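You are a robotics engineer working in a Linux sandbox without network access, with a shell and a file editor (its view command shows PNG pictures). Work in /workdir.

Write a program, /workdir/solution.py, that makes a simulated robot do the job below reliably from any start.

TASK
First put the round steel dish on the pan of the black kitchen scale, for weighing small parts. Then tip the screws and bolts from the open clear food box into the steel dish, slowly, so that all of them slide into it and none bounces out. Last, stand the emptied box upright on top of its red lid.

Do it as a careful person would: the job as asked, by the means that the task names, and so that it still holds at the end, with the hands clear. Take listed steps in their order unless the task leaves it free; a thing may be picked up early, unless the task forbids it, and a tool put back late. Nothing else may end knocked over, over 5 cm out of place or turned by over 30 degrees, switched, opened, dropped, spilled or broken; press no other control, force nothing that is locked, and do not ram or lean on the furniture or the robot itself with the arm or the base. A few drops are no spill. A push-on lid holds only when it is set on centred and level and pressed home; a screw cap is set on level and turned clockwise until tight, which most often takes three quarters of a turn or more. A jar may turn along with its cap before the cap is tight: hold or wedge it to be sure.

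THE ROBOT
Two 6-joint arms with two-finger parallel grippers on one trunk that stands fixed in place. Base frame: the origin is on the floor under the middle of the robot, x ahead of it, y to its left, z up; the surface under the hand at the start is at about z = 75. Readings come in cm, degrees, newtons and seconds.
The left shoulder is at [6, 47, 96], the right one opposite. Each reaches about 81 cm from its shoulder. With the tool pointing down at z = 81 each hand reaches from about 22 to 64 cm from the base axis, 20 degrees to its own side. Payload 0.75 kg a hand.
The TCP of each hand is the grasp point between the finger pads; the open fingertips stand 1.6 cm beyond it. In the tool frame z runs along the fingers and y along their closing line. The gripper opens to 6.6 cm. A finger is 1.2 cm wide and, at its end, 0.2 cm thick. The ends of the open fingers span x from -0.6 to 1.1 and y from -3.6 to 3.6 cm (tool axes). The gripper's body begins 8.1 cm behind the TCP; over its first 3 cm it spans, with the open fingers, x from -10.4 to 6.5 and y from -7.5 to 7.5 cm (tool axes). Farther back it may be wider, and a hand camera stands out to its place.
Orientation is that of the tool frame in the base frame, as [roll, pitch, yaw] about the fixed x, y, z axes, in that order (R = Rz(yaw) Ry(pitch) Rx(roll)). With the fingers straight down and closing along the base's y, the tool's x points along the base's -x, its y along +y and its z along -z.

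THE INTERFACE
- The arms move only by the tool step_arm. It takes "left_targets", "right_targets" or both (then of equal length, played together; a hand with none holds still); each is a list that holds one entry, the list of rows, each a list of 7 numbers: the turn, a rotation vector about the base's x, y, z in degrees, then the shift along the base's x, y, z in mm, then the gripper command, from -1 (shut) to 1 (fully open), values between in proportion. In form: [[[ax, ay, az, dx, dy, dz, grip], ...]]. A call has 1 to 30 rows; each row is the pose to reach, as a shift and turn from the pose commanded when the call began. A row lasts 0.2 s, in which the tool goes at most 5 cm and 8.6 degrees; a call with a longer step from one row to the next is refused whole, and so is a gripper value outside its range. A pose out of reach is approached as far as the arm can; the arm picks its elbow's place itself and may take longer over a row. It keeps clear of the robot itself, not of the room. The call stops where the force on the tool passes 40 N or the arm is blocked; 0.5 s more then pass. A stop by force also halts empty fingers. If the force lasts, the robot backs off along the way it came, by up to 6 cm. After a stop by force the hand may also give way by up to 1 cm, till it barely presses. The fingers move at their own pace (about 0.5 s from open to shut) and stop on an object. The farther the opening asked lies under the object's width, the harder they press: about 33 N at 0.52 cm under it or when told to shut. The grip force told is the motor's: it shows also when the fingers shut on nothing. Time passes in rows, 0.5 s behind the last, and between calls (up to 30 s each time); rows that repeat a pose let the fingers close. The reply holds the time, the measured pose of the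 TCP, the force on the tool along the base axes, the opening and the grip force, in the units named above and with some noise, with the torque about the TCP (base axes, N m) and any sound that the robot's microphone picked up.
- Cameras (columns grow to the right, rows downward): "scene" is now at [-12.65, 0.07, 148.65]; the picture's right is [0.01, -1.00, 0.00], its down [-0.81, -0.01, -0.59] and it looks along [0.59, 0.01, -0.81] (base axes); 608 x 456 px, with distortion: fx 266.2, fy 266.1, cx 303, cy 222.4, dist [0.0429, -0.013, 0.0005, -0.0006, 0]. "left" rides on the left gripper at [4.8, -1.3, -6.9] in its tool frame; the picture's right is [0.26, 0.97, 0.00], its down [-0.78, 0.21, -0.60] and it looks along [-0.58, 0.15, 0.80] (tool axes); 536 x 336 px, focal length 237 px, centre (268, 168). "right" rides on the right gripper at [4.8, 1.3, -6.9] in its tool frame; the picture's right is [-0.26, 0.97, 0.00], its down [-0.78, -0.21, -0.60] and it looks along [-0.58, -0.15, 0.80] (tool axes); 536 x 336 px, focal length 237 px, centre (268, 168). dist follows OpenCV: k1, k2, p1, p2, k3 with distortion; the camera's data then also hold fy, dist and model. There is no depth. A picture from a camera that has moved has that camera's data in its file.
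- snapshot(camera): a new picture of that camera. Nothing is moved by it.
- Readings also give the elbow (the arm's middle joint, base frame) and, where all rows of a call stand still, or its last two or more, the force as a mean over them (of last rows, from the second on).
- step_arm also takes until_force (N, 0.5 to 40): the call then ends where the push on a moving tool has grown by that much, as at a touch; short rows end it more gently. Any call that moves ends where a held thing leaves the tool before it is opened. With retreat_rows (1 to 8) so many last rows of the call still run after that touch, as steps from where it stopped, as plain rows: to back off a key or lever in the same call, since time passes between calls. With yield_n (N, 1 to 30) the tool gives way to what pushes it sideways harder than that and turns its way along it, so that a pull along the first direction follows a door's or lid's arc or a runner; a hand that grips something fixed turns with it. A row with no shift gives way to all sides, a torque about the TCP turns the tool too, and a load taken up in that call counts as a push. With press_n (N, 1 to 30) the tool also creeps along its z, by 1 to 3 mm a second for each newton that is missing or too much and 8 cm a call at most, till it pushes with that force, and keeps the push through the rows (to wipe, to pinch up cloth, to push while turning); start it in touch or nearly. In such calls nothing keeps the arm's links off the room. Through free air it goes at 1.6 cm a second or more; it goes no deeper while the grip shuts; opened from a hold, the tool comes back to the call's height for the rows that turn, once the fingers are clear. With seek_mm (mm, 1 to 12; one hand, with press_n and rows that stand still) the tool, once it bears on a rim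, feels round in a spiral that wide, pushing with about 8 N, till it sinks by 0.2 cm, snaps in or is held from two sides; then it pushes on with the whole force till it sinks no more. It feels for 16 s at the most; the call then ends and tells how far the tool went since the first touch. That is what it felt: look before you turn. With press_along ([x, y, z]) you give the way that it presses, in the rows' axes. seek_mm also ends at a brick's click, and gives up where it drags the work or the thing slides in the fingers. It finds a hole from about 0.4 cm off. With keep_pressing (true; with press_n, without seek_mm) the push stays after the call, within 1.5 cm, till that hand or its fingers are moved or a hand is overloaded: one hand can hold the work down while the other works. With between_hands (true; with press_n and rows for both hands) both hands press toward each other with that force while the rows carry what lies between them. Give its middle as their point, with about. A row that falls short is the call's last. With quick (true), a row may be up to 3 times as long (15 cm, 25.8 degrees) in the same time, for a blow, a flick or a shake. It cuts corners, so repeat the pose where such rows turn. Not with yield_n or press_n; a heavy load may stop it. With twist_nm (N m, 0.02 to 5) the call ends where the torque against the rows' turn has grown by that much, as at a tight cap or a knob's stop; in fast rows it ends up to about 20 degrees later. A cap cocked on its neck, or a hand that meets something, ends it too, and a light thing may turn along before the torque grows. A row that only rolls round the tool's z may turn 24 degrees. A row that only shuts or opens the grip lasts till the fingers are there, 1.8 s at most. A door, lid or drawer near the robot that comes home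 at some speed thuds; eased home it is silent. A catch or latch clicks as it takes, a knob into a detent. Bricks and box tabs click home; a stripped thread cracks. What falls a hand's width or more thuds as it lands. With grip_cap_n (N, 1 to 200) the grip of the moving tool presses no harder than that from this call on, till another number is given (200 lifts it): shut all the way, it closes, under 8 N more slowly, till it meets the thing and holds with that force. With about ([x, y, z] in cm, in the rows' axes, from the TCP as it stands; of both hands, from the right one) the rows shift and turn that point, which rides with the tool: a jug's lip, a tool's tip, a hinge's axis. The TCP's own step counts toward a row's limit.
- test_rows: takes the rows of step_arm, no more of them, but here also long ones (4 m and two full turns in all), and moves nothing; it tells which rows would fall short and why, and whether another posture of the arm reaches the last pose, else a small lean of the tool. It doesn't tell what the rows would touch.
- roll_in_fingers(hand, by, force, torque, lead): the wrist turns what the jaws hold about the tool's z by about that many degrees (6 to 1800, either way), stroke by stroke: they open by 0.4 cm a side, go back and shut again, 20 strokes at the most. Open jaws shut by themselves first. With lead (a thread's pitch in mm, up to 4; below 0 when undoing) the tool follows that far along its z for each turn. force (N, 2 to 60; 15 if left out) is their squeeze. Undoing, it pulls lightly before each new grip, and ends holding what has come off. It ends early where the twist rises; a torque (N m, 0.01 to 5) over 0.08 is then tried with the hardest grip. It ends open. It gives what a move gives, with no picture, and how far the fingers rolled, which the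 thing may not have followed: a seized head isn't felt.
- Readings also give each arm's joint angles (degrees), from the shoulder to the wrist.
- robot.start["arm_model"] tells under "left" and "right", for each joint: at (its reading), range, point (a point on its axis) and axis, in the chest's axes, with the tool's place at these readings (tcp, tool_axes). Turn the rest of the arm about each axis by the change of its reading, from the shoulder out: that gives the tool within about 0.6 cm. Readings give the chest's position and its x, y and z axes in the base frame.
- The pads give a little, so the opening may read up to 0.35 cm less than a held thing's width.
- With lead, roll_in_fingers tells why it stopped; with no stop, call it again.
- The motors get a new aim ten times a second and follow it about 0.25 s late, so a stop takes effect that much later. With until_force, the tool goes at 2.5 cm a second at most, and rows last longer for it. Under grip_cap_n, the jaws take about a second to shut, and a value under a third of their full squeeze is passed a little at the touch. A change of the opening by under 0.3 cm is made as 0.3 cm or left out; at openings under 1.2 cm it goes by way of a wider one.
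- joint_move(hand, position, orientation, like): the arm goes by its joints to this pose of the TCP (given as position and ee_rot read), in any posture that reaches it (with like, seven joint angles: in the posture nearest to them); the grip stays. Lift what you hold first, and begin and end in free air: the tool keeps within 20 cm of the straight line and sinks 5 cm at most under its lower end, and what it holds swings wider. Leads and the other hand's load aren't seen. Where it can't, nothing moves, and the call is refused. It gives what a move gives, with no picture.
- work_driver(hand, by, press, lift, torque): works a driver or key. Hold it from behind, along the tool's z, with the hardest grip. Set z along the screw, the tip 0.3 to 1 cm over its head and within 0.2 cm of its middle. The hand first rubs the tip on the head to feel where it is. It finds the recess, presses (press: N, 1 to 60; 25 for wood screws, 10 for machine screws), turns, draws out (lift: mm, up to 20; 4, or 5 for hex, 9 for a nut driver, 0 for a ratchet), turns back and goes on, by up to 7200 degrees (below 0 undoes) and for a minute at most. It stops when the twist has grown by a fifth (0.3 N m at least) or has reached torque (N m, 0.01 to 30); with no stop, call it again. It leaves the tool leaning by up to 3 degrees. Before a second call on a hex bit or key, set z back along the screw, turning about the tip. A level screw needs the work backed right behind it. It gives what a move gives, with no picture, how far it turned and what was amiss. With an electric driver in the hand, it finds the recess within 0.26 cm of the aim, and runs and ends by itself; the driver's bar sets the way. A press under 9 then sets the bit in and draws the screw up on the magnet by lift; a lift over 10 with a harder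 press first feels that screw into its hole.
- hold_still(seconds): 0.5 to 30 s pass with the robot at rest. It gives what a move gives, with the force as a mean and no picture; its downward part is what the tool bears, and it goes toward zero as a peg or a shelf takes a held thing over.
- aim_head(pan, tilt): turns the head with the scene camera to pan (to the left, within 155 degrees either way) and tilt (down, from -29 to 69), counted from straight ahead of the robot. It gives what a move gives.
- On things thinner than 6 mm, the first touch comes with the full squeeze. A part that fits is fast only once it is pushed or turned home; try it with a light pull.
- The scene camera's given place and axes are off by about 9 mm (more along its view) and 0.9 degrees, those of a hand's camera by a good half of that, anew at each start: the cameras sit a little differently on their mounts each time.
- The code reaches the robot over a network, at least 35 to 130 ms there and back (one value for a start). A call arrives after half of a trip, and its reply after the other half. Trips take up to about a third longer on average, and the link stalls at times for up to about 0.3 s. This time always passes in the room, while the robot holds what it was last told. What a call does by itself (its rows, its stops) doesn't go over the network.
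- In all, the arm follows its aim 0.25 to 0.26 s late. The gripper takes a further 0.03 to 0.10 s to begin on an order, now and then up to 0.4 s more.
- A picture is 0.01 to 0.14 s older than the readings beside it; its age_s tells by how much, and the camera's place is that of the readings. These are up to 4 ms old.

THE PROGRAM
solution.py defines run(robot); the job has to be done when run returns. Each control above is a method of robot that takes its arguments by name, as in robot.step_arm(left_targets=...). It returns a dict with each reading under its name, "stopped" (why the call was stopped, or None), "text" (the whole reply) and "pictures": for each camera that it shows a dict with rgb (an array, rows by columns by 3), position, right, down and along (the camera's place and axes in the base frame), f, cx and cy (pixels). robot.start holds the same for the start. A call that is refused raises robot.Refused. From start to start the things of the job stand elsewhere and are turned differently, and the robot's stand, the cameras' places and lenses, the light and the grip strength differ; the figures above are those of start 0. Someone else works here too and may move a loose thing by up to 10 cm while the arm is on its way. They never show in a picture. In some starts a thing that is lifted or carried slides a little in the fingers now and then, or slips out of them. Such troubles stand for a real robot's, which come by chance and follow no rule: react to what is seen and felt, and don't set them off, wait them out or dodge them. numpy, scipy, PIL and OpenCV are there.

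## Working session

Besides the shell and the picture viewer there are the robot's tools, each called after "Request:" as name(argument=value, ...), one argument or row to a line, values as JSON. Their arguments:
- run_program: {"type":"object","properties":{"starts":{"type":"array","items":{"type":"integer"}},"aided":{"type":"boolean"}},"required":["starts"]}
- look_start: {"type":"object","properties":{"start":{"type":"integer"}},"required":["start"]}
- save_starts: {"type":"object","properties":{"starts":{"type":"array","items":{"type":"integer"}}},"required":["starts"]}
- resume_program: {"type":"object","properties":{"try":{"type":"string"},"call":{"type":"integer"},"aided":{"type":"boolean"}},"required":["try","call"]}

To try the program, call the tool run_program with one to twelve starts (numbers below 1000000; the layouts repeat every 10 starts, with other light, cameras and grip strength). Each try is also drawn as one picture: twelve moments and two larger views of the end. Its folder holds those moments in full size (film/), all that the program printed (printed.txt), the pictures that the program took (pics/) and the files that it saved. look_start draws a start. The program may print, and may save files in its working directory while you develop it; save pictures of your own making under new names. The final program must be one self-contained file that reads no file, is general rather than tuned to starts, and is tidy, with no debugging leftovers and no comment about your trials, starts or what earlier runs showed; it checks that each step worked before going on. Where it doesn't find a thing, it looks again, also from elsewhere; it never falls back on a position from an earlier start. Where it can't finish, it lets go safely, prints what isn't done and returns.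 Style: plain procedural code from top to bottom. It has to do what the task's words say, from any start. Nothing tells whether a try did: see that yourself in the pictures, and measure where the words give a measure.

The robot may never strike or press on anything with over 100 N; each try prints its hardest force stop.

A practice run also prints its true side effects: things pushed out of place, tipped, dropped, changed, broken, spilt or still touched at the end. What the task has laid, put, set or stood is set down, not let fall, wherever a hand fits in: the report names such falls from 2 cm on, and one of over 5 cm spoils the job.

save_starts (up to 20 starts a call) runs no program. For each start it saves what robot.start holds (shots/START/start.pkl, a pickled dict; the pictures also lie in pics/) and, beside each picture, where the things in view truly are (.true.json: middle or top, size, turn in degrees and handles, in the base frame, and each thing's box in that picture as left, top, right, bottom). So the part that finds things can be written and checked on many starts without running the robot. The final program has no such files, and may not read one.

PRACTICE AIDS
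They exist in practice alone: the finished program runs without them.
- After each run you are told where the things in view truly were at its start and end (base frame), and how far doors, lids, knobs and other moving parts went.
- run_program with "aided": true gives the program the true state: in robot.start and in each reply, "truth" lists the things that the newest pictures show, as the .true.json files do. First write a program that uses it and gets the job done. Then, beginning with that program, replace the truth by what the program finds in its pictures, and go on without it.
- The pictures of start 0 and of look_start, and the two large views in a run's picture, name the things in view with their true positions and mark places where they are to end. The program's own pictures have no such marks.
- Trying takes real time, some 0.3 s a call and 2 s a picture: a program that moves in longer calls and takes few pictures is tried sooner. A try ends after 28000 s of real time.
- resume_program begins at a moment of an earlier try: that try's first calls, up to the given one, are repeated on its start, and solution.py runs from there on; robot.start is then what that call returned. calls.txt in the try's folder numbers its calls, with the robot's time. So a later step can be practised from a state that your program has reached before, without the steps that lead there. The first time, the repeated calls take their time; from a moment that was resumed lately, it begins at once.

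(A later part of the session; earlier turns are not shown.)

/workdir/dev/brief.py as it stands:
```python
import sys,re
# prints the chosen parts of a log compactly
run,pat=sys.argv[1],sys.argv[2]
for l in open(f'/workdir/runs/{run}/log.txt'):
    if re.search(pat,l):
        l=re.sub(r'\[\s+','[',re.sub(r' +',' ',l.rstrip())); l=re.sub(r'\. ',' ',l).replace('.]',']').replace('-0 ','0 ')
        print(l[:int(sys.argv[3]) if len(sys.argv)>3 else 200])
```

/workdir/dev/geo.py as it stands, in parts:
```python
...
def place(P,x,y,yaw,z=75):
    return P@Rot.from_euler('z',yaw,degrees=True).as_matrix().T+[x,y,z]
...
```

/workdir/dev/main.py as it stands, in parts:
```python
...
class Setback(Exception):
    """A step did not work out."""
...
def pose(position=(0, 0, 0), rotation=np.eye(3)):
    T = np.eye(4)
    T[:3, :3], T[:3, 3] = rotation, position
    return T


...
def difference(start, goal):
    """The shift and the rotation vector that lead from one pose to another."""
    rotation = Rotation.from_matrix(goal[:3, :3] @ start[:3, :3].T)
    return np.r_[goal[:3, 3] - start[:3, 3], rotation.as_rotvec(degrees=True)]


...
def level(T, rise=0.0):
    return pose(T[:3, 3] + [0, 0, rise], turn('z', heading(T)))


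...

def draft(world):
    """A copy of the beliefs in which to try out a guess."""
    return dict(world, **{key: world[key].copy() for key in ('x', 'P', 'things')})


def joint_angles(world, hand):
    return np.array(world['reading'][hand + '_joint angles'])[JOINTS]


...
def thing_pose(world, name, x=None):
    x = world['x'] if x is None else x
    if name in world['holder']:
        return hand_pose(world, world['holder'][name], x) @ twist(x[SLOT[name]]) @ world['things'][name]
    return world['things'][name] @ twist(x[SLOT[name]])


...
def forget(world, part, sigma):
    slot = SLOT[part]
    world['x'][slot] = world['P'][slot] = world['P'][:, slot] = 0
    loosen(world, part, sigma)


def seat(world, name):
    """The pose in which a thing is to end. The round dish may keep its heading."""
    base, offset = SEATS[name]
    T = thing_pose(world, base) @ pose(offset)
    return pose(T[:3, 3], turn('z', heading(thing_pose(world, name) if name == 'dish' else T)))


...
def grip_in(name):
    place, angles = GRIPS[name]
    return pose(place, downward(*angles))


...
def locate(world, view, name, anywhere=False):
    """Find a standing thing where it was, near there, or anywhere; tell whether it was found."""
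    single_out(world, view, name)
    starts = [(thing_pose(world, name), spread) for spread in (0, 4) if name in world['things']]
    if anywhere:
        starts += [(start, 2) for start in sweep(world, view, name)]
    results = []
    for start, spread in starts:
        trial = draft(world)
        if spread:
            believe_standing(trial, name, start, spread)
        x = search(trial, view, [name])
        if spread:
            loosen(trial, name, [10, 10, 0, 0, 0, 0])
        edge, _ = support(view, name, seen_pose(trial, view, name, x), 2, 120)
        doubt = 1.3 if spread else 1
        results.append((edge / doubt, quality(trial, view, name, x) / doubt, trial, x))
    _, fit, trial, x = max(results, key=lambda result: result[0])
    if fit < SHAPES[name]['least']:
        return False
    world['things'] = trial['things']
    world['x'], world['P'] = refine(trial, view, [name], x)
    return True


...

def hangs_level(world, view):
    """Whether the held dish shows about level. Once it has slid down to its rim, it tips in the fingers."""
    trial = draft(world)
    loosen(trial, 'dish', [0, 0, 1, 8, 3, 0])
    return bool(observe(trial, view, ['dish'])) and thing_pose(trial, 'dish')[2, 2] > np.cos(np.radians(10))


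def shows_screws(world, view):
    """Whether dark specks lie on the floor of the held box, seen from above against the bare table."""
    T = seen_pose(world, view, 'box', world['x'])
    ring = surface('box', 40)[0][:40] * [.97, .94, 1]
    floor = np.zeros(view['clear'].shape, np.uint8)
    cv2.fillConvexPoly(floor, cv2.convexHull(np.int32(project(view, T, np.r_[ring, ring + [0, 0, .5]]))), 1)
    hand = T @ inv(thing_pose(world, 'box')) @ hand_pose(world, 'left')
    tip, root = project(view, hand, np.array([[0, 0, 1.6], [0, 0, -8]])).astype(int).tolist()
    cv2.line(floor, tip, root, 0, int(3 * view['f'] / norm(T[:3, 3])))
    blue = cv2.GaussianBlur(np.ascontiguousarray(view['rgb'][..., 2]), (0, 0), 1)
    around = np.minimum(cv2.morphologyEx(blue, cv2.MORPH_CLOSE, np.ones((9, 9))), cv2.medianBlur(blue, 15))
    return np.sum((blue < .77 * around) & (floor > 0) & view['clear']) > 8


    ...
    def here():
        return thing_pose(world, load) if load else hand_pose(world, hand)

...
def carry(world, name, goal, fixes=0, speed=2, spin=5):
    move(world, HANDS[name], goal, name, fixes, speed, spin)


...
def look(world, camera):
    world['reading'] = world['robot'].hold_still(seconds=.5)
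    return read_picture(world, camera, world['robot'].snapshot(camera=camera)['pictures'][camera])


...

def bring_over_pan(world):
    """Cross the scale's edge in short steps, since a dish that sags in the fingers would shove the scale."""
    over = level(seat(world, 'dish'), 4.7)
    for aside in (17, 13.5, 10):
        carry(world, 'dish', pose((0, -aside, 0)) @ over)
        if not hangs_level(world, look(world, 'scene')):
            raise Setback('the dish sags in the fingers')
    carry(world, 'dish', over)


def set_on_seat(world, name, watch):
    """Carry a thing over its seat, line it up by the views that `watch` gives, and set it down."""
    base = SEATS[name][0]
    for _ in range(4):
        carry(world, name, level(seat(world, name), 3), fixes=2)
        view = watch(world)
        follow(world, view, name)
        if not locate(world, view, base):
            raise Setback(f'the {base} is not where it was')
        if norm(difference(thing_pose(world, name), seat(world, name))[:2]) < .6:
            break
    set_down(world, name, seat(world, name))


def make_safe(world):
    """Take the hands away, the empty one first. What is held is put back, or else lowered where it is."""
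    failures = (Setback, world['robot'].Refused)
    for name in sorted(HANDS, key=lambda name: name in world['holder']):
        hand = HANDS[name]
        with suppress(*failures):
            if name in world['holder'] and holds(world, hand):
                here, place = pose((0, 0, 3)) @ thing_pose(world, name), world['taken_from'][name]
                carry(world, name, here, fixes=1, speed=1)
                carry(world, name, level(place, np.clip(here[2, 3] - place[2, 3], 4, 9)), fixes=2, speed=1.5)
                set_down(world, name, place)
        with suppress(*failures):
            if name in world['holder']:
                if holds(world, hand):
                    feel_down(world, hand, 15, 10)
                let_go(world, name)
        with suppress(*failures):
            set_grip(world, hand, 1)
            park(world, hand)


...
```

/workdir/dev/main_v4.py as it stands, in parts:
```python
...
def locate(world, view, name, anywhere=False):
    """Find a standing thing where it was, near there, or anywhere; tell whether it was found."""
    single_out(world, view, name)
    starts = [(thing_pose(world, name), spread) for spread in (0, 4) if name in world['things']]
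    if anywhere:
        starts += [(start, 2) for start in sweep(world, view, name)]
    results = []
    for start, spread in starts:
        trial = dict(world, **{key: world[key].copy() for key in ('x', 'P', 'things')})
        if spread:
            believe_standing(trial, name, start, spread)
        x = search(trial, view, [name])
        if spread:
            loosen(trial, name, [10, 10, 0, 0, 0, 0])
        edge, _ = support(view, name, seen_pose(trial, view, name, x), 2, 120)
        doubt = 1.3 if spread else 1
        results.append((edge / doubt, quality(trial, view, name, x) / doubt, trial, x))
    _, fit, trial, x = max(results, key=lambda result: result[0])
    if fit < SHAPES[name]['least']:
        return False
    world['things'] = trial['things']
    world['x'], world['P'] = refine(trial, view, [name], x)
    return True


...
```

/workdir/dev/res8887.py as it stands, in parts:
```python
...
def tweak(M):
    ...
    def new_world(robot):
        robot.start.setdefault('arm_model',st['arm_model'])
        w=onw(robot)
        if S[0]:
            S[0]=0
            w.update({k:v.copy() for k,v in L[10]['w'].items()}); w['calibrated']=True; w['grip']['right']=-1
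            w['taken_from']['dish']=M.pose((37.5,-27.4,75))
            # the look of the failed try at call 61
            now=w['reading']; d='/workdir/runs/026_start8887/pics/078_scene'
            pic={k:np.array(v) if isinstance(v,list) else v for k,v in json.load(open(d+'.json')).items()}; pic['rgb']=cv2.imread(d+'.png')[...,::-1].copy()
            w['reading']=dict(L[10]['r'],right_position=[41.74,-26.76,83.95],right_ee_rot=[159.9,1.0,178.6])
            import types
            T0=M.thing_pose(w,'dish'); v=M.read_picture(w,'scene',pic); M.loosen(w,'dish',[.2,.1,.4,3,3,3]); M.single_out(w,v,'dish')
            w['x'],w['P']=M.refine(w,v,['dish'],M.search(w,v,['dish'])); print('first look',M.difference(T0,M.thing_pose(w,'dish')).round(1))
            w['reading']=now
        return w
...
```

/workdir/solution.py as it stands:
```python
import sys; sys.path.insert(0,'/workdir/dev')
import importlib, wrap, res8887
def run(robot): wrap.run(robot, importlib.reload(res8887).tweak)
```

```bash
cd /workdir; export OMP_NUM_THREADS=1; python3 - <<'E'
p='dev/main.py'; s=open(p).read()
def rep(a,b):
    global s
    assert s.count(a)==1,a
    s=s.replace(a,b)
a=s.index('def hangs_level'); b=s.index('def shows_screws'); s=s[:a]+s[b:]
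a=s.index('def draft'); b=s.index('def joint_angles'); s=s[:a]+s[b:]
rep('trial = draft(world)','''trial = dict(world, **{key: world[key].copy() for key in ('x', 'P', 'things')})''')
a=s.index('def bring_over_pan'); b=s.index('def set_on_seat')
s=s[:a]+'''def bring_over_pan(world):
    """Cross the scale's edge in short steps, since a dish that sags in the fingers would shove it along."""
    over = level(seat(world, 'dish'), 4.7)
    for aside in (13, 10.5, 8):
        carry(world, 'dish', pose((0, -aside, 0)) @ over)
        found = locate(world, look(world, 'scene'), 'scale')
        if not found or norm(difference(over, seat(world, 'dish'))[:2]) > 1:
            raise Setback('the scale does not stay in its place')
    carry(world, 'dish', over)


'''+s[b:]
rep('''                here, place = pose((0, 0, 3)) @ thing_pose(world, name), world['taken_from'][name]
                carry(world, name, here, fixes=1, speed=1)
                carry(world, name, level(place, np.clip(here[2, 3] - place[2, 3], 4, 9)), fixes=2, speed=1.5)
''','''                here, place = thing_pose(world, name), world['taken_from'][name]
                height = here[2, 3] - place[2, 3]
                rise = 3 if name == 'box' else max(0, 5 - height)
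                carry(world, name, pose((0, 0, rise)) @ here, fixes=1, speed=1)
                carry(world, name, level(place, np.clip(height + rise, 4, 9)), fixes=2, speed=1.5)
''')
open(p,'w').write(s)
E
diff dev/main_v4.py dev/main.py
python3 - <<'E'
import re
p='/workdir/dev/res8887.py'; s=open(p).read()
a=s.index("            # the look of the failed"); b=s.index("        return w\n")
s=s[:a]+"            w['things']['dish']=np.linalg.inv(M.grip_in('dish')); M.forget(w,'dish',[.5,.4,.3,4,4,5])\n"+s[b:]
open(p,'w').write(s)
E
```

```text
224,229c224,228
<     """The fingers have shut on a thing: they may swing the dish, but lie flat on the box's wall."""
<     held = inv(hand_pose(world, HANDS[name])) @ thing_pose(world, name)
<     if name == 'box':
<         held = twist(difference(np.eye(4), held @ grip_in(name)) * [1, 0, 1, 0, 1, 0]) @ inv(grip_in(name))
<     world['things'][name], world['holder'][name] = held, HANDS[name]
<     forget(world, name, {'dish': [1, .6, .4, 5, 5, 12], 'box': [.6, .1, .6, 1, 3, 1]}[name])
---
>     """The fingers have shut on a thing's wall, which brings the wall flat between them."""
>     offset = inv(hand_pose(world, HANDS[name])) @ thing_pose(world, name) @ grip_in(name)
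>     world['things'][name] = twist(difference(np.eye(4), offset) * [1, 0, 1, 0, 1, 0]) @ inv(grip_in(name))
>     world['holder'][name] = HANDS[name]
>     forget(world, name, {'dish': [.5, .4, .3, 4, 4, 5], 'box': [.6, .1, .6, 1, 3, 1]}[name])
482,484c481,483
<     """See how a held thing lies in the fingers now, since it may have slid; tell whether it was seen."""
<     loosen(world, name, {'dish': [.2, .1, .4, 3, 3, 3], 'box': [.5, .03, .5, .5, 2, .5]}[name])
<     return bool(observe(world, view, [name]))
---
>     """See how a held thing lies in the fingers now, since it may have slid."""
>     loosen(world, name, {'dish': [.1, .1, .4, 3, 3, 1], 'box': [.5, .03, .5, .5, 2, .5]}[name])
>     observe(world, view, [name])
693,699c692,699
<     """Stop beside the scale to see how the dish hangs, then cross the edge high enough for it to sag."""
<     aside = pose((0, -18.5, 0))
<     carry(world, 'dish', aside @ level(seat(world, 'dish'), 4.7))
<     if not follow(world, look(world, 'scene'), 'dish'):
<         raise Setback('the dish does not hang well in the fingers')
<     carry(world, 'dish', aside @ level(seat(world, 'dish'), 4.7), fixes=1)
<     carry(world, 'dish', level(seat(world, 'dish'), 4.7))
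---
>     """Cross the scale's edge in short steps, since a dish that sags in the fingers would shove it along."""
>     over = level(seat(world, 'dish'), 4.7)
>     for aside in (13, 10.5, 8):
>         carry(world, 'dish', pose((0, -aside, 0)) @ over)
>         found = locate(world, look(world, 'scene'), 'scale')
>         if not found or norm(difference(over, seat(world, 'dish'))[:2]) > 1:
>             raise Setback('the scale does not stay in its place')
>     carry(world, 'dish', over)
723,725c723,727
<                 here, place = pose((0, 0, 3)) @ thing_pose(world, name), world['taken_from'][name]
<                 carry(world, name, here, fixes=1, speed=1)
<                 carry(world, name, level(place, np.clip(here[2, 3] - place[2, 3], 4, 9)), fixes=2, speed=1.5)
---
>                 here, place = thing_pose(world, name), world['taken_from'][name]
>                 height = here[2, 3] - place[2, 3]
>                 rise = 3 if name == 'box' else max(0, 5 - height)
>                 carry(world, name, pose((0, 0, rise)) @ here, fixes=1, speed=1)
>                 carry(world, name, level(place, np.clip(height + rise, 4, 9)), fixes=2, speed=1.5)
```

Request:
resume_program(
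  try="024_start8887",
  call=62,
  aided=true,
)

```text
start 8887: the program ran to its end; ended at 183 s after 58 calls; force stops 0; side effects: none; picture: runs/030_start8887/film.png
truly, at the start (base frame, cm): steel parts dish middle [38.0, -27.2, 77.1], turned -119.0 degrees; kitchen scale pan top [41.8, -1.0, 76.8], turned -90.0 degrees; food box middle [38.0, 18.0, 78.0], turned 0.0 degrees; steel bolt middle [38.3, 19.2, 75.6], turned -90.0 degrees; brass bolt middle [35.2, 19.2, 75.6], turned -90.0 degrees; nylon wing screw middle [41.0, 18.0, 75.7], turned -90.0 degrees; nylon wing screw middle [32.6, 17.1, 75.7], turned -90.0 degrees; lid middle [57.0, 19.9, 76.3], turned -90.0 degrees; kitchen scale middle [40.0, -1.0, 75.9], turned -90.0 degrees; kitchen scale tare button middle [31.4, -6.5, 76.9], slid to -0.0 (shut 0.0, open 0.2); pliers middle [55.8, -21.7, 75.8], turned -118.0 degrees
truly, at the end (base frame, cm): steel parts dish middle [41.3, -0.9, 78.9], turned -118.0 degrees; kitchen scale pan top [41.8, -0.8, 76.8], turned -90.0 degrees; food box middle [38.0, 18.0, 78.0], turned 0.0 degrees; nylon wing screw middle [32.6, 17.1, 75.7], turned -90.0 degrees; lid middle [57.0, 19.9, 76.3], turned -90.0 degrees; foam repair panel middle [55.0, -43.5, 75.8], turned -76.0 degrees; kitchen scale tare button middle [31.4, -6.4, 76.9], slid to -0.0 (shut 0.0, open 0.2)
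truly, parts that move: kitchen scale tare button slides from 0 (shut) to 2 (open) mm: -0 at the start, -0 to -0 on the way, -0 at the end; servo tester knob turns from -120 (shut) to 120 (open) degrees: -120 at the start, -120 to -120 on the way, -120 at the end; servo tester power button slides from 0 (shut) to 2 (open) mm: -0 at the start, -0 to -0 on the way, -0 at the end
Setback: stopped in row 1 (right hand): the held thing left the tool; the commanded pose is now the measured one
Not done: the box was not seen empty; the box was not seen upright on its lid
```

```bash
cd /workdir; python3 dev/brief.py 030_start8887 'observe|locate.*(dish|scale)|dish \[' 210 | head -40
```

```text
 c1 r bring_over_pan [-0.1 5.9 0.6 2.4 -1.5 0 ] n4 -> [41.8 -20.9 84.3] F[-13 -9 3] o1.47 dish [41.8 -14.2 82.9] h0 t1 ERR [-0.6 -0.1 3.6] true t14 low 74.8
 locate True s38 s38 | scale [39.9 -1.2 75.9] h0 t0 ERR [-0.1 -0.4 0 ] true t0 low 75.0
 c4 r bring_over_pan [-0.2 2.4 0.6 0.8 -0.4 -0.2] n3 -> [41.9 -20.5 84.5] F[5 2 2] o0.0 dish [41.9 -13.8 83.2] h0 t1 ERR [-0.5 0.6 5.7] true t5 low 74.5 stopped in row 1 (right hand): the held thing left the to
 locate True s38 s40 s39 s39 s17 | scale [40 -1.2 75.9] h0 t0
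 locate True d41 d37 d37 d22 d17 | dish [41.5 -14.8 78.1] h0 t3 ERR [-0.9 -0.4 0.6] true t5 low 74.5
 locate True d46 d34 | dish [41.8 -14.8 77.9] h0 t4 ERR [-0.6 -0.4 0.4] true t5 low 74.5
 locate True d43 d29 | dish [41.8 -14.8 77.8] h0 t4 ERR [-0.6 -0.4 0.3] true t5 low 74.5
 c27 r pick_up [0 0 4.3 0 -0.1 0 ] n6 -> [41.5 -21.7 82.2] F[-2 -1 -13] o0.38 dish [41.4 -15.1 80.9] h0 t1 ERR [-0.3 -0.7 0.1] true t2 low 78.3
 c28 r pick_up [0.6 0.3 0.8 0.8 -0.9 -1 ] n2 -> [42.1 -21.5 82.9] F[3 2 -11] o0.38 dish [42.2 -14.9 81.6] h-1 t1 ERR [-0.3 -0.7 0.1] true t3 low 79.0
 c29 r bring_over_pan [-0.4 0.7 2 0.3 0.5 0 ] n3 -> [41.7 -20.9 84.8] F[-2 -1 -14] o0.38 dish [41.7 -14.3 83.5] h-1 t0 ERR [-0.4 -0.7 0 ] true t3 low 80.9
 locate True s42 s42 | scale [40 -1.2 75.9] h0 t0 ERR [0 -0.4 0 ] true t0 low 75.0
 c32 r bring_over_pan [0.1 2.6 0 0 -0.4 -0.4] n3 -> [41.7 -18.6 85 ] F[-14 -10 0] o0.38 dish [41.8 -11.9 83.7] h-1 t0 ERR [-0.3 -0.7 0 ] true t3 low 81.2
 locate True s40 s39 | scale [40 -1.2 75.9] h0 t0 ERR [0 -0.4 0 ] true t0 low 75.0
 c35 r bring_over_pan [0 2.7 -0.2 0.3 0.3 0 ] n3 -> [41.6 -16 84.6] F[-14 -10 -2] o0.38 dish [41.7 -9.3 83.3] h-1 t1 ERR [-0.3 -0.7 0 ] true t2 low 80.8
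 locate True s38 s38 | scale [40.1 -1.2 75.9] h0 t0 ERR [0.1 -0.4 0 ] true t0 low 75.0
 c38 r bring_over_pan [0.1 8.1 0.2 0.5 0.1 0.1] n6 -> [42 -8.3 84.6] F[-15 -14 -2] o0.4 dish [42 -1.6 83.2] h-1 t1 ERR [-0.2 -0.7 0 ] true t2 low 80.8
 c39 r set_on_seat [-0.1 0.4 -1.4 1 0 0 ] n2 -> [42 -7.8 83.2] F[5 3 3] o0.4 dish [42 -1.1 82 ] h-1 t0 ERR [-0.2 -0.7 0 ] true t3 low 79.4
 observe ['dish'] d52 | dish [42.2 -0.9 81.7] h-2 t5 ERR [0 -0.5 -0.2] true t3 low 79.3
 locate True s44 s44 | scale [40.1 -1.2 75.9] h0 t0 ERR [0.1 -0.4 0 ] true t0 low 75.0
 c42 r set_on_seat [-0.4 -0.3 -1.1 -0.9 4.6 0 ] n3 -> [41.6 -8 82.2] F[-17 -13 0] o0.4 dish [41.6 -1.3 80.6] h0 t0 ERR [-0.2 -0.6 -0.3] true t4 low 78.3
 c43 r set_on_seat [0 0 -0.4 0 0 0 ] n3 -> [41.7 -8 81.8] F[-1 1 3] o0.4 dish [41.7 -1.2 80.2] h-1 t0 ERR [-0.2 -0.5 -0.3] true t4 low 77.8
 c44 r set_on_seat [0 0 -4 0 0 0] n25 -> [41.8 -8 81.4] F[4 4 -3] o0.4 dish [41.7 -1.2 79.8] h-1 t0 ERR [-0.2 -0.5 -0.3] true t4 low 77.5 stopped in row 4 (right hand): the force on the tool changed by as much 
 c45 r set_on_seat [0 0 -0.4 0 0 0 ] n3 -> [41.4 -8.3 80.8] F[3 4 3] o0.4 dish [41.3 -1.5 79.1] h-1 t1 ERR [-0.2 -0.5 -0.3] true t5 low 76.6
 c46 r set_on_seat [0 0 -4 0 0 0] n25 -> [41.4 -8.3 80.4] F[-2 -2 -1] o0.38 dish [41.3 -1.6 78.8] h-1 t1 ERR [-0.2 -0.6 -0.4] true t5 low 76.4 stopped in row 6 (right hand): the force on the tool changed by as 
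 locate True s52 s52 s51 s51 s21 | scale [40.1 -1.2 75.9] h0 t0
 locate True d50 d50 d50 d18 d17 | dish [40.9 -1.6 78.9] h0 t0 ERR [-0.4 -0.7 0 ] true t0 low 76.8
```

Request:
resume_program(
  try="024_start8887",
  call=63,
  aided=true,
)

```text
start 8887: the program ran to its end; ended at 189 s after 58 calls; force stops 0; side effects: none; picture: runs/031_start8887/film.png
truly, at the start (base frame, cm): steel parts dish middle [38.0, -27.2, 77.1], turned -119.0 degrees; kitchen scale pan top [41.8, -1.0, 76.8], turned -90.0 degrees; food box middle [38.0, 18.0, 78.0], turned 0.0 degrees; steel bolt middle [38.3, 19.2, 75.6], turned -90.0 degrees; brass bolt middle [35.2, 19.2, 75.6], turned -90.0 degrees; nylon wing screw middle [41.0, 18.0, 75.7], turned -90.0 degrees; nylon wing screw middle [32.6, 17.1, 75.7], turned -90.0 degrees; lid middle [57.0, 19.9, 76.3], turned -90.0 degrees; kitchen scale middle [40.0, -1.0, 75.9], turned -90.0 degrees; kitchen scale tare button middle [31.4, -6.5, 76.9], slid to -0.0 (shut 0.0, open 0.2); pliers middle [55.8, -21.7, 75.8], turned -118.0 degrees
truly, at the end (base frame, cm): steel parts dish middle [41.6, 1.6, 78.9], turned -127.0 degrees; kitchen scale pan top [41.7, 1.2, 76.8], turned -87.0 degrees; food box middle [38.0, 18.0, 78.0], turned 0.0 degrees; nylon wing screw middle [32.6, 17.1, 75.7], turned -90.0 degrees; lid middle [57.0, 19.9, 76.3], turned -90.0 degrees; foam repair panel middle [55.0, -43.5, 75.8], turned -76.0 degrees
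truly, parts that move: kitchen scale tare button slides from 0 (shut) to 2 (open) mm: -0 at the start, -0 to -0 on the way, -0 at the end; servo tester knob turns from -120 (shut) to 120 (open) degrees: -120 at the start, -120 to -120 on the way, -120 at the end; servo tester power button slides from 0 (shut) to 2 (open) mm: -0 at the start, -0 to -0 on the way, -0 at the end; servo arm turns from -60 (shut) to 60 (open) degrees: -60 at the start, -60 to -60 on the way, -60 at the end
Setback: the scale does not stay in its place
Not done: the box was not seen empty; the box was not seen upright on its lid
```

```bash
cd /workdir; python3 dev/brief.py 031_start8887 'observe|locate.*(dish|scale)|dish \[' 210 | head -18
```

```text
 locate True s9 s39 | scale [40.3 1 75.9] h3 t0 ERR [0.4 -0.1 0 ] true t0 low 75.0
 c5 r make_safe [-2.4 -7.8 0 1.8 -0.6 0 ] n7 -> [39.4 -25.1 83.9] F[15 7 -8] o0.44 dish [39.4 -18.5 82.5] h0 t2 ERR [-0.6 -0.3 4.2] true t19 low 73.1
 c6 r make_safe [-1.8 -8.9 0.5 1.2 -1.6 -0.1] n8 -> [37.6 -33.6 84.9] F[2 -1 0] o0.0 dish [37.6 -26.9 83.8] h0 t2 ERR [-1.1 -2 6.7] true t0 low 75.0 stopped in row 8 (right hand): the held thing left the tool; 
 locate True s52 s52 s52 s52 s52 | scale [40.3 1 75.9] h3 t0
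 locate True d47 d47 d47 d19 d17 | dish [38.3 -25.3 77.1] h0 t0 ERR [-0.4 -0.4 0 ] true t0 low 75.0
 locate True d40 d38 | dish [38.5 -25.2 77.1] h0 t0 ERR [-0.2 -0.3 0 ] true t0 low 75.0
 locate True d43 d41 | dish [38.5 -25.2 77.1] h0 t0 ERR [-0.2 -0.3 0 ] true t0 low 75.0
 c25 r pick_up [0 0 4.3 0.1 0.1 0 ] n6 -> [38.2 -32 82.2] F[-3 1 -14] o0.25 dish [38 -25.4 81 ] h0 t1 ERR [-0.8 -0.6 -0.3] true t3 low 78.7
 c26 r pick_up [0.5 0.3 0.4 0.6 -0.8 -0.3] n2 -> [38.7 -31.7 82.5] F[-2 -2 -12] o0.25 dish [38.5 -25.1 81.4] h0 t0 ERR [-0.8 -0.5 -0.3] true t3 low 79.1
 c27 r bring_over_pan [3.6 13.2 2.2 0.2 0.1 0 ] n8 -> [42.5 -19.2 84.3] F[-15 -10 -1] o0.25 dish [42.2 -12.6 83 ] h0 t2 ERR [-0.7 -0.6 -0.1] true t3 low 80.5
 locate True s46 s47 | scale [40.3 1 75.9] h3 t0 ERR [0.4 -0.1 0 ] true t0 low 75.0
 c30 r bring_over_pan [-0.2 3.1 0.6 1.5 -0.8 -0.3] n3 -> [42.3 -16.2 84.6] F[-14 -11 1] o0.25 dish [42.1 -9.6 83.4] h0 t1 ERR [-0.6 -0.6 -0.1] true t3 low 80.9
 locate True s44 s44 | scale [40.4 1 75.9] h3 t0 ERR [0.5 -0.1 0 ] true t0 low 75.0
 c33 r bring_over_pan [-0.1 2.7 0.2 0.5 0.3 0.3] n3 -> [42.2 -13.7 84.7] F[-15 -11 0] o0.25 dish [42 -7.1 83.5] h0 t0 ERR [-0.5 -0.6 -0.1] true t3 low 81.0
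 locate True s45 s44 | scale [40.4 1 75.9] h3 t0 ERR [0.5 -0.1 0 ] true t0 low 75.0
 c36 r bring_over_pan [0.1 8.2 0 0.1 -0.2 0 ] n6 -> [42.4 -5.9 84.2] F[-17 -15 -2] o0.25 dish [42.2 0.7 83 ] h0 t1 ERR [-0.4 -0.6 -0.1] true t3 low 80.6
 c37 r set_on_seat [0 0.5 -1.1 1.1 -0.2 0 ] n2 -> [42.5 -5.4 83.1] F[4 3 2] o0.25 dish [42.3 1.2 82 ] h0 t0 ERR [-0.4 -0.6 -0.1] true t3 low 79.5
 observe ['dish'] d51 | dish [43 1.4 81.7] h-3 t2 ERR [0.3 -0.4 -0.3] true t3 low 79.4
```

```bash
cd /workdir; awk 'length>112{print FNR": "length}' dev/main.py; cp dev/main.py dev/main_v5.py; cp dev/main.py solution.py; python3 -c "import solution"
```

```text
(no output)
```

Request:
run_program(
  starts=[200,201,202,203,204,205,206,207,208,209],
  aided=false,
)

```text
start 200: the program ran to its end; ended at 288 s after 186 calls; force stops 0; side effects: none; picture: runs/032_start200/film.png
truly, at the start (base frame, cm): steel parts dish middle [36.4, -27.5, 77.1], turned -144.0 degrees; kitchen scale pan top [41.8, -1.0, 76.8], turned -90.0 degrees; food box middle [38.0, 18.0, 78.0], turned 0.0 degrees; steel bolt middle [38.3, 19.2, 75.6], turned -90.0 degrees; brass bolt middle [35.2, 19.2, 75.6], turned -90.0 degrees; nylon wing screw middle [41.0, 18.0, 75.7], turned -90.0 degrees; nylon wing screw middle [32.6, 17.1, 75.7], turned -90.0 degrees; lid middle [57.0, 19.9, 76.3], turned -90.0 degrees; kitchen scale tare button middle [31.4, -6.5, 76.9], slid to -0.0 (shut 0.0, open 0.2); kitchen scale middle [40.0, -1.0, 75.9], turned -90.0 degrees; pliers middle [55.8, -21.7, 75.8], turned -118.0 degrees
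truly, at the end (base frame, cm): steel parts dish middle [41.6, -1.1, 78.9], turned -147.0 degrees; kitchen scale pan top [41.8, -1.0, 76.8], turned -90.0 degrees; food box middle [57.1, 20.0, 80.1], turned -91.0 degrees; steel bolt middle [40.9, 2.3, 78.5], turned -148.0 degrees; brass bolt middle [44.4, 3.5, 78.5], turned 79.0 degrees; nylon wing screw middle [42.0, 2.7, 78.5], turned 33.0 degrees; nylon wing screw middle [45.2, -3.4, 78.5], turned 132.0 degrees; lid middle [57.0, 19.9, 76.3], turned -90.0 degrees; foam repair panel middle [55.0, -43.5, 75.8], turned -76.0 degrees; kitchen scale tare button middle [31.4, -6.5, 76.9], slid to -0.0 (shut 0.0, open 0.2)
truly, parts that move: kitchen scale tare button slides from 0 (shut) to 2 (open) mm: -0 at the start, -0 to -0 on the way, -0 at the end; servo tester knob turns from -120 (shut) to 120 (open) degrees: -120 at the start, -120 to -120 on the way, -120 at the end; servo tester power button slides from 0 (shut) to 2 (open) mm: -0 at the start, -0 to -0 on the way, -0 at the end; servo arm turns from -60 (shut) to 60 (open) degrees: -60 at the start, -60 to -60 on the way, -60 at the end; compartment box lid turns from 0 (shut) to 181 (open) degrees: 181 at the start, 181 to 181 on the way, 181 at the end
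Done.

start 201: the program ran to its end; ended at 553 s after 349 calls; force stops 0; side effects: none; picture: runs/032_start201/film.png
truly, at the start (base frame, cm): steel parts dish middle [33.8, -27.7, 77.1], turned 20.0 degrees; kitchen scale pan top [41.8, -1.0, 76.8], turned -90.0 degrees; food box middle [38.0, 18.0, 78.0], turned 0.0 degrees; steel bolt middle [38.3, 19.2, 75.6], turned -90.0 degrees; nylon wing screw middle [41.0, 18.0, 75.7], turned -90.0 degrees; nylon wing screw middle [32.6, 17.1, 75.7], turned -90.0 degrees; lid middle [57.0, 19.9, 76.3], turned -90.0 degrees; kitchen scale tare button middle [31.4, -6.5, 76.9], slid to -0.0 (shut 0.0, open 0.2); kitchen scale middle [40.0, -1.0, 75.9], turned -90.0 degrees; pliers middle [55.8, -21.7, 75.8], turned -118.0 degrees
truly, at the end (base frame, cm): steel parts dish middle [41.5, -0.8, 78.9], turned 23.0 degrees; kitchen scale pan top [41.8, -1.0, 76.8], turned -90.0 degrees; food box middle [57.1, 19.8, 80.1], turned -92.0 degrees; steel bolt middle [45.1, 2.1, 78.5], turned -97.0 degrees; brass bolt middle [45.5, 0.1, 78.5], turned -37.0 degrees; nylon wing screw middle [42.9, 3.4, 78.5], turned -36.0 degrees; nylon wing screw middle [42.0, 3.6, 78.5], turned -54.0 degrees; lid middle [57.0, 19.9, 76.3], turned -90.0 degrees; foam repair panel middle [55.0, -43.5, 75.8], turned -76.0 degrees; kitchen scale tare button middle [31.4, -6.5, 76.9], slid to -0.0 (shut 0.0, open 0.2)
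truly, parts that move: kitchen scale tare button slides from 0 (shut) to 2 (open) mm: -0 at the start, -0 to -0 on the way, -0 at the end; servo tester knob turns from -120 (shut) to 120 (open) degrees: -120 at the start, -120 to -120 on the way, -120 at the end; servo tester power button slides from 0 (shut) to 2 (open) mm: -0 at the start, -0 to -0 on the way, -0 at the end; servo arm turns from -60 (shut) to 60 (open) degrees: -60 at the start, -60 to -60 on the way, -60 at the end; compartment box lid turns from 0 (shut) to 181 (open) degrees: 181 at the start, 181 to 181 on the way, 181 at the end
Setback: the dish is not where it was
Setback: the dish is not where it was
Done.

start 202: the program ran to its end; ended at 286 s after 182 calls; force stops 0; side effects: none; picture: runs/032_start202/film.png
truly, at the start (base frame, cm): steel parts dish middle [35.2, -29.0, 77.1], turned 86.0 degrees; kitchen scale pan top [36.8, 4.0, 76.8], turned -90.0 degrees; food box middle [33.0, 23.0, 78.0], turned 0.0 degrees; steel bolt middle [33.3, 24.2, 75.6], turned -90.0 degrees; brass bolt middle [30.2, 24.2, 75.6], turned -90.0 degrees; nylon wing screw middle [36.0, 23.0, 75.7], turned -90.0 degrees; nylon wing screw middle [27.6, 22.1, 75.7], turned -90.0 degrees; lid middle [52.0, 24.9, 76.3], turned -90.0 degrees; kitchen scale middle [35.0, 4.0, 75.9], turned -90.0 degrees; kitchen scale tare button middle [26.4, -1.5, 76.9], slid to -0.0 (shut 0.0, open 0.2); pliers middle [50.8, -16.7, 75.8], turned -118.0 degrees; foam repair panel middle [50.0, -38.5, 75.8], turned -76.0 degrees; servo tester knob middle [68.1, -14.1, 78.6], turned to -120.0 degrees (shut -120.0, open 120.0)
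truly, at the end (base frame, cm): steel parts dish middle [36.7, 4.2, 78.9], turned 82.0 degrees; kitchen scale pan top [36.8, 4.0, 76.8], turned -90.0 degrees; food box middle [52.1, 24.7, 80.0], turned -89.0 degrees; steel bolt middle [38.9, 7.6, 78.5], turned 126.0 degrees; brass bolt middle [40.5, 6.6, 78.5], turned -42.0 degrees; nylon wing screw middle [38.2, 9.7, 78.5], turned 79.0 degrees; nylon wing screw middle [40.5, 2.1, 78.5], turned 82.0 degrees; lid middle [52.0, 24.9, 76.3], turned -90.0 degrees; foam repair panel middle [50.0, -38.5, 75.8], turned -76.0 degrees; cross screwdriver middle [60.5, 60.6, 75.7], turned 120.0 degrees
truly, parts that move: kitchen scale tare button slides from 0 (shut) to 2 (open) mm: -0 at the start, -0 to -0 on the way, -0 at the end; servo tester knob turns from -120 (shut) to 120 (open) degrees: -120 at the start, -120 to -120 on the way, -120 at the end; servo tester power button slides from 0 (shut) to 2 (open) mm: -0 at the start, -0 to -0 on the way, -0 at the end; servo arm turns from -60 (shut) to 60 (open) degrees: -60 at the start, -60 to -60 on the way, -60 at the end; compartment box lid turns from 0 (shut) to 181 (open) degrees: 181 at the start, 181 to 181 on the way, 181 at the end
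Done.

start 203: the program ran to its end; ended at 307 s after 189 calls; force stops 0; side effects: none; picture: runs/032_start203/film.png
truly, at the start (base frame, cm): steel parts dish middle [25.6, -19.9, 77.1], turned -93.0 degrees; kitchen scale pan top [36.8, 9.0, 76.8], turned -90.0 degrees; food box middle [33.0, 28.0, 78.0], turned 0.0 degrees; steel bolt middle [33.3, 29.2, 75.6], turned -90.0 degrees; brass bolt middle [30.2, 29.2, 75.6], turned -90.0 degrees; nylon wing screw middle [36.0, 28.0, 75.7], turned -90.0 degrees; lid middle [52.0, 29.9, 76.3], turned -90.0 degrees; kitchen scale tare button middle [26.4, 3.5, 76.9], slid to -0.0 (shut 0.0, open 0.2); kitchen scale middle [35.0, 9.0, 75.9], turned -90.0 degrees; pliers middle [50.8, -11.7, 75.8], turned -118.0 degrees
truly, at the end (base frame, cm): steel parts dish middle [36.3, 8.7, 78.9], turned -97.0 degrees; kitchen scale pan top [36.8, 9.0, 76.8], turned -90.0 degrees; food box middle [52.3, 29.8, 80.0], turned -91.0 degrees; steel bolt middle [36.5, 10.9, 78.5], turned -63.0 degrees; brass bolt middle [39.4, 10.9, 78.4], turned 79.0 degrees; nylon wing screw middle [38.8, 10.2, 78.6], turned -159.0 degrees; nylon wing screw middle [37.1, 11.9, 78.5], turned -75.0 degrees; lid middle [51.9, 30.0, 76.3], turned -91.0 degrees; foam repair panel middle [50.0, -33.5, 75.8], turned -76.0 degrees; cleaning rag middle [51.7, -56.8, 75.3], its own corners [[43.9, -44.7, 75.3], [39.6, -63.9, 75.3], [58.9, -68.3, 75.4], [63.3, -49.1, 75.3]], 100% lying open; kitchen scale middle [35.0, 9.0, 75.9], turned -90.0 degrees
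truly, parts that move: kitchen scale tare button slides from 0 (shut) to 2 (open) mm: -0 at the start, -0 to -0 on the way, -0 at the end; servo tester knob turns from -120 (shut) to 120 (open) degrees: -120 at the start, -120 to -120 on the way, -120 at the end; servo tester power button slides from 0 (shut) to 2 (open) mm: -0 at the start, -0 to -0 on the way, -0 at the end; servo arm turns from -60 (shut) to 60 (open) degrees: -60 at the start, -60 to -60 on the way, -60 at the end; compartment box lid turns from 0 (shut) to 181 (open) degrees: 181 at the start, 181 to 181 on the way, 181 at the end
Done.

start 204: the program ran to its end; ended at 280 s after 179 calls; force stops 0; side effects: none; picture: runs/032_start204/film.png
truly, at the start (base frame, cm): steel parts dish middle [37.8, -21.3, 77.1], turned -121.0 degrees; kitchen scale pan top [41.8, -1.0, 76.8], turned -90.0 degrees; food box middle [38.0, 18.0, 78.0], turned 0.0 degrees; steel bolt middle [38.3, 19.2, 75.6], turned -90.0 degrees; nylon wing screw middle [41.0, 18.0, 75.7], turned -90.0 degrees; nylon wing screw middle [32.6, 17.1, 75.7], turned -90.0 degrees; lid middle [57.0, 19.9, 76.3], turned -90.0 degrees; kitchen scale tare button middle [31.4, -6.5, 76.9], slid to -0.0 (shut 0.0, open 0.2); kitchen scale middle [40.0, -1.0, 75.9], turned -90.0 degrees; pliers middle [55.8, -21.7, 75.8], turned -118.0 degrees
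truly, at the end (base frame, cm): steel parts dish middle [41.7, -0.7, 78.9], turned -120.0 degrees; kitchen scale pan top [41.8, -1.0, 76.8], turned -90.0 degrees; food box middle [56.9, 19.7, 80.0], turned -90.0 degrees; steel bolt middle [44.7, 1.5, 78.5], turned -42.0 degrees; brass bolt middle [45.9, 0.6, 78.5], turned 163.0 degrees; nylon wing screw middle [39.1, -4.6, 78.5], turned -142.0 degrees; nylon wing screw middle [42.5, 4.8, 78.5], turned -95.0 degrees; lid middle [56.8, 20.0, 76.3], turned -90.0 degrees; foam repair panel middle [55.0, -43.5, 75.8], turned -76.0 degrees; kitchen scale tare button middle [31.4, -6.5, 76.9], slid to -0.0 (shut 0.0, open 0.2)
truly, parts that move: kitchen scale tare button slides from 0 (shut) to 2 (open) mm: -0 at the start, -0 to -0 on the way, -0 at the end; servo tester knob turns from -120 (shut) to 120 (open) degrees: -120 at the start, -120 to -120 on the way, -120 at the end; servo tester power button slides from 0 (shut) to 2 (open) mm: -0 at the start, -0 to -0 on the way, -0 at the end; servo arm turns from -60 (shut) to 60 (open) degrees: -60 at the start, -60 to -60 on the way, -60 at the end; compartment box lid turns from 0 (shut) to 181 (open) degrees: 181 at the start, 181 to 181 on the way, 181 at the end
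Done.

start 205: the program ran to its end; ended at 283 s after 176 calls; force stops 0; side effects: none; picture: runs/032_start205/film.png
truly, at the start (base frame, cm): steel parts dish middle [32.2, -20.5, 77.1], turned -62.0 degrees; kitchen scale pan top [36.8, 4.0, 76.8], turned -90.0 degrees; food box middle [33.0, 23.0, 78.0], turned 0.0 degrees; steel bolt middle [33.3, 24.2, 75.6], turned -90.0 degrees; brass bolt middle [30.2, 24.2, 75.6], turned -90.0 degrees; nylon wing screw middle [36.0, 23.0, 75.7], turned -90.0 degrees; nylon wing screw middle [27.6, 22.1, 75.7], turned -90.0 degrees; lid middle [52.0, 24.9, 76.3], turned -90.0 degrees; kitchen scale middle [35.0, 4.0, 75.9], turned -90.0 degrees; kitchen scale tare button middle [26.4, -1.5, 76.9], slid to -0.0 (shut 0.0, open 0.2); pliers middle [50.8, -16.7, 75.8], turned -118.0 degrees; foam repair panel middle [50.0, -38.5, 75.8], turned -76.0 degrees; servo tester knob middle [68.1, -14.1, 78.6], turned to -120.0 degrees (shut -120.0, open 120.0); servo tester power button middle [67.2, -9.1, 77.8], slid to -0.0 (shut 0.0, open 0.2)
truly, at the end (base frame, cm): steel parts dish middle [36.6, 4.2, 78.9], turned -60.0 degrees; kitchen scale pan top [36.8, 4.0, 76.8], turned -90.0 degrees; food box middle [52.1, 24.7, 80.0], turned -90.0 degrees; steel bolt middle [39.5, 7.6, 78.8], turned 59.0 degrees; brass bolt middle [39.6, 7.1, 78.4], turned 140.0 degrees; nylon wing screw middle [37.7, 9.0, 78.5], turned -66.0 degrees; nylon wing screw middle [41.3, 5.8, 78.5], turned -24.0 degrees; lid middle [52.0, 24.9, 76.3], turned -90.0 degrees; foam repair panel middle [50.0, -38.5, 75.8], turned -76.0 degrees
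truly, parts that move: kitchen scale tare button slides from 0 (shut) to 2 (open) mm: -0 at the start, -0 to -0 on the way, -0 at the end; servo tester knob turns from -120 (shut) to 120 (open) degrees: -120 at the start, -120 to -120 on the way, -120 at the end; servo tester power button slides from 0 (shut) to 2 (open) mm: -0 at the start, -0 to -0 on the way, -0 at the end; servo arm turns from -60 (shut) to 60 (open) degrees: -60 at the start, -60 to -60 on the way, -60 at the end; compartment box lid turns from 0 (shut) to 181 (open) degrees: 181 at the start, 181 to 181 on the way, 181 at the end
Done.

start 206: the program ran to its end; ended at 298 s after 187 calls; force stops 0; side effects: none; picture: runs/032_start206/film.png
truly, at the start (base frame, cm): steel parts dish middle [33.6, -28.5, 77.1], turned 33.0 degrees; kitchen scale pan top [41.8, -1.0, 76.8], turned -90.0 degrees; food box middle [38.0, 18.0, 78.0], turned 0.0 degrees; steel bolt middle [38.3, 19.2, 75.6], turned -90.0 degrees; brass bolt middle [35.2, 19.2, 75.6], turned -90.0 degrees; nylon wing screw middle [41.0, 18.0, 75.7], turned -90.0 degrees; nylon wing screw middle [32.6, 17.1, 75.7], turned -90.0 degrees; lid middle [57.0, 19.9, 76.3], turned -90.0 degrees; kitchen scale tare button middle [31.4, -6.5, 76.9], slid to -0.0 (shut 0.0, open 0.2); kitchen scale middle [40.0, -1.0, 75.9], turned -90.0 degrees; pliers middle [55.8, -21.7, 75.8], turned -118.0 degrees
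truly, at the end (base frame, cm): steel parts dish middle [41.7, -0.7, 78.9], turned 39.0 degrees; kitchen scale pan top [41.8, -1.0, 76.8], turned -90.0 degrees; food box middle [57.0, 19.7, 80.0], turned -91.0 degrees; steel bolt middle [44.6, 3.5, 78.7], turned -6.0 degrees; brass bolt middle [44.4, 3.1, 78.4], turned 60.0 degrees; nylon wing screw middle [46.8, -2.3, 78.5], turned 160.0 degrees; nylon wing screw middle [42.7, 3.1, 78.5], turned -165.0 degrees; lid middle [57.0, 19.9, 76.3], turned -90.0 degrees; foam repair panel middle [55.0, -43.5, 75.8], turned -76.0 degrees; kitchen scale tare button middle [31.4, -6.5, 76.9], slid to -0.0 (shut 0.0, open 0.2)
truly, parts that move: kitchen scale tare button slides from 0 (shut) to 2 (open) mm: -0 at the start, -0 to -0 on the way, -0 at the end; servo tester knob turns from -120 (shut) to 120 (open) degrees: -120 at the start, -120 to -120 on the way, -120 at the end; servo tester power button slides from 0 (shut) to 2 (open) mm: -0 at the start, -0 to -0 on the way, -0 at the end; compartment box lid turns from 0 (shut) to 181 (open) degrees: 181 at the start, 181 to 181 on the way, 181 at the end
Done.

start 207: the program ran to its end; ended at 294 s after 190 calls; force stops 0; side effects: none; picture: runs/032_start207/film.png
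truly, at the start (base frame, cm): steel parts dish middle [38.0, -27.2, 77.1], turned -119.0 degrees; kitchen scale pan top [41.8, -1.0, 76.8], turned -90.0 degrees; food box middle [38.0, 18.0, 78.0], turned 0.0 degrees; steel bolt middle [38.3, 19.2, 75.6], turned -90.0 degrees; brass bolt middle [35.2, 19.2, 75.6], turned -90.0 degrees; nylon wing screw middle [41.0, 18.0, 75.7], turned -90.0 degrees; nylon wing screw middle [32.6, 17.1, 75.7], turned -90.0 degrees; lid middle [57.0, 19.9, 76.3], turned -90.0 degrees; kitchen scale tare button middle [31.4, -6.5, 76.9], slid to -0.0 (shut 0.0, open 0.2); kitchen scale middle [40.0, -1.0, 75.9], turned -90.0 degrees
truly, at the end (base frame, cm): steel parts dish middle [41.7, -1.0, 78.9], turned -126.0 degrees; kitchen scale pan top [41.8, -1.0, 76.8], turned -90.0 degrees; food box middle [57.0, 19.9, 80.1], turned -91.0 degrees; steel bolt middle [39.3, -4.3, 78.5], turned 30.0 degrees; brass bolt middle [45.2, 2.2, 78.5], turned 169.0 degrees; nylon wing screw middle [41.9, 4.7, 78.5], turned 91.0 degrees; nylon wing screw middle [40.5, 3.2, 78.5], turned 22.0 degrees; lid middle [57.0, 19.9, 76.3], turned -90.0 degrees; foam repair panel middle [55.0, -43.5, 75.8], turned -76.0 degrees; kitchen scale tare button middle [31.4, -6.5, 76.9], slid to -0.0 (shut 0.0, open 0.2)
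truly, parts that move: kitchen scale tare button slides from 0 (shut) to 2 (open) mm: -0 at the start, -0 to -0 on the way, -0 at the end; servo tester power button slides from 0 (shut) to 2 (open) mm: -0 at the start, -0 to -0 on the way, -0 at the end; servo tester knob turns from -120 (shut) to 120 (open) degrees: -120 at the start, -120 to -120 on the way, -120 at the end; servo arm turns from -60 (shut) to 60 (open) degrees: -60 at the start, -60 to -60 on the way, -60 at the end; compartment box lid turns from 0 (shut) to 181 (open) degrees: 181 at the start, 181 to 181 on the way, 181 at the end
Done.

start 208: the program ran to its end; ended at 296 s after 180 calls; force stops 0; side effects: none; picture: runs/032_start208/film.png
truly, at the start (base frame, cm): steel parts dish middle [29.0, -30.3, 77.1], turned -134.0 degrees; kitchen scale pan top [36.8, 4.0, 76.8], turned -90.0 degrees; food box middle [33.0, 23.0, 78.0], turned 0.0 degrees; steel bolt middle [33.3, 24.2, 75.6], turned -90.0 degrees; brass bolt middle [30.2, 24.2, 75.6], turned -90.0 degrees; nylon wing screw middle [36.0, 23.0, 75.7], turned -90.0 degrees; nylon wing screw middle [27.6, 22.1, 75.7], turned -90.0 degrees; lid middle [52.0, 24.9, 76.3], turned -90.0 degrees; kitchen scale middle [35.0, 4.0, 75.9], turned -90.0 degrees; kitchen scale tare button middle [26.4, -1.5, 76.9], slid to -0.0 (shut 0.0, open 0.2); pliers middle [50.8, -16.7, 75.8], turned -118.0 degrees; foam repair panel middle [50.0, -38.5, 75.8], turned -76.0 degrees; servo tester knob middle [68.1, -14.1, 78.6], turned to -120.0 degrees (shut -120.0, open 120.0); servo tester power button middle [67.2, -9.1, 77.8], slid to -0.0 (shut 0.0, open 0.2)
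truly, at the end (base frame, cm): steel parts dish middle [36.6, 3.9, 78.9], turned -129.0 degrees; kitchen scale pan top [36.8, 4.0, 76.8], turned -90.0 degrees; food box middle [52.1, 24.6, 80.0], turned -90.0 degrees; steel bolt middle [39.8, 7.3, 78.4], turned -39.0 degrees; brass bolt middle [38.5, 8.7, 78.5], turned 130.0 degrees; nylon wing screw middle [40.5, 7.5, 78.8], turned -121.0 degrees; nylon wing screw middle [37.4, 8.6, 78.5], turned 83.0 degrees; lid middle [52.0, 24.9, 76.3], turned -90.0 degrees; foam repair panel middle [50.0, -38.5, 75.8], turned -76.0 degrees
truly, parts that move: kitchen scale tare button slides from 0 (shut) to 2 (open) mm: -0 at the start, -0 to -0 on the way, -0 at the end; servo tester knob turns from -120 (shut) to 120 (open) degrees: -120 at the start, -120 to -120 on the way, -120 at the end; servo tester power button slides from 0 (shut) to 2 (open) mm: -0 at the start, -0 to -0 on the way, -0 at the end; compartment box lid turns from 0 (shut) to 181 (open) degrees: 181 at the start, 181 to 181 on the way, 181 at the end
Done.

start 209: the program ran to its end; ended at 291 s after 178 calls; force stops 0; side effects: none; picture: runs/032_start209/film.png
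truly, at the start (base frame, cm): steel parts dish middle [28.9, -25.9, 77.1], turned -179.0 degrees; kitchen scale pan top [36.8, -1.0, 76.8], turned -90.0 degrees; food box middle [33.0, 18.0, 78.0], turned 0.0 degrees; steel bolt middle [33.3, 19.2, 75.6], turned -90.0 degrees; brass bolt middle [30.2, 19.2, 75.6], turned -90.0 degrees; nylon wing screw middle [36.0, 18.0, 75.7], turned -90.0 degrees; nylon wing screw middle [27.6, 17.1, 75.7], turned -90.0 degrees; lid middle [52.0, 19.9, 76.3], turned -90.0 degrees; kitchen scale tare button middle [26.4, -6.5, 76.9], slid to -0.0 (shut 0.0, open 0.2); kitchen scale middle [35.0, -1.0, 75.9], turned -90.0 degrees; pliers middle [50.8, -21.7, 75.8], turned -118.0 degrees; foam repair panel middle [50.0, -43.5, 75.8], turned -76.0 degrees; servo tester knob middle [68.1, -19.1, 78.6], turned to -120.0 degrees (shut -120.0, open 120.0)
truly, at the end (base frame, cm): steel parts dish middle [36.6, -1.0, 78.9], turned -177.0 degrees; kitchen scale pan top [36.8, -1.0, 76.8], turned -90.0 degrees; food box middle [52.2, 19.6, 80.1], turned -91.0 degrees; steel bolt middle [35.5, -0.4, 78.5], turned 79.0 degrees; brass bolt middle [33.0, 3.4, 78.4], turned 128.0 degrees; nylon wing screw middle [33.5, 3.0, 78.5], turned -61.0 degrees; nylon wing screw middle [40.4, 1.2, 78.5], turned 106.0 degrees; lid middle [52.0, 19.9, 76.3], turned -90.0 degrees; foam repair panel middle [50.0, -43.5, 75.8], turned -76.0 degrees; cross screwdriver middle [60.5, 55.6, 75.7], turned 120.0 degrees; kitchen scale tare button middle [26.4, -6.5, 76.9], slid to -0.0 (shut 0.0, open 0.2); pliers middle [50.8, -21.7, 75.8], turned -118.0 degrees
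truly, parts that move: kitchen scale tare button slides from 0 (shut) to 2 (open) mm: -0 at the start, -0 to -0 on the way, -0 at the end; servo tester knob turns from -120 (shut) to 120 (open) degrees: -120 at the start, -120 to -120 on the way, -120 at the end; servo tester power button slides from 0 (shut) to 2 (open) mm: -0 at the start, -0 to -0 on the way, -0 at the end; servo arm turns from -60 (shut) to 60 (open) degrees: -60 at the start, -60 to -60 on the way, -60 at the end; compartment box lid turns from 0 (shut) to 181 (open) degrees: 181 at the start, 181 to 181 on the way, 181 at the end
Done.
```

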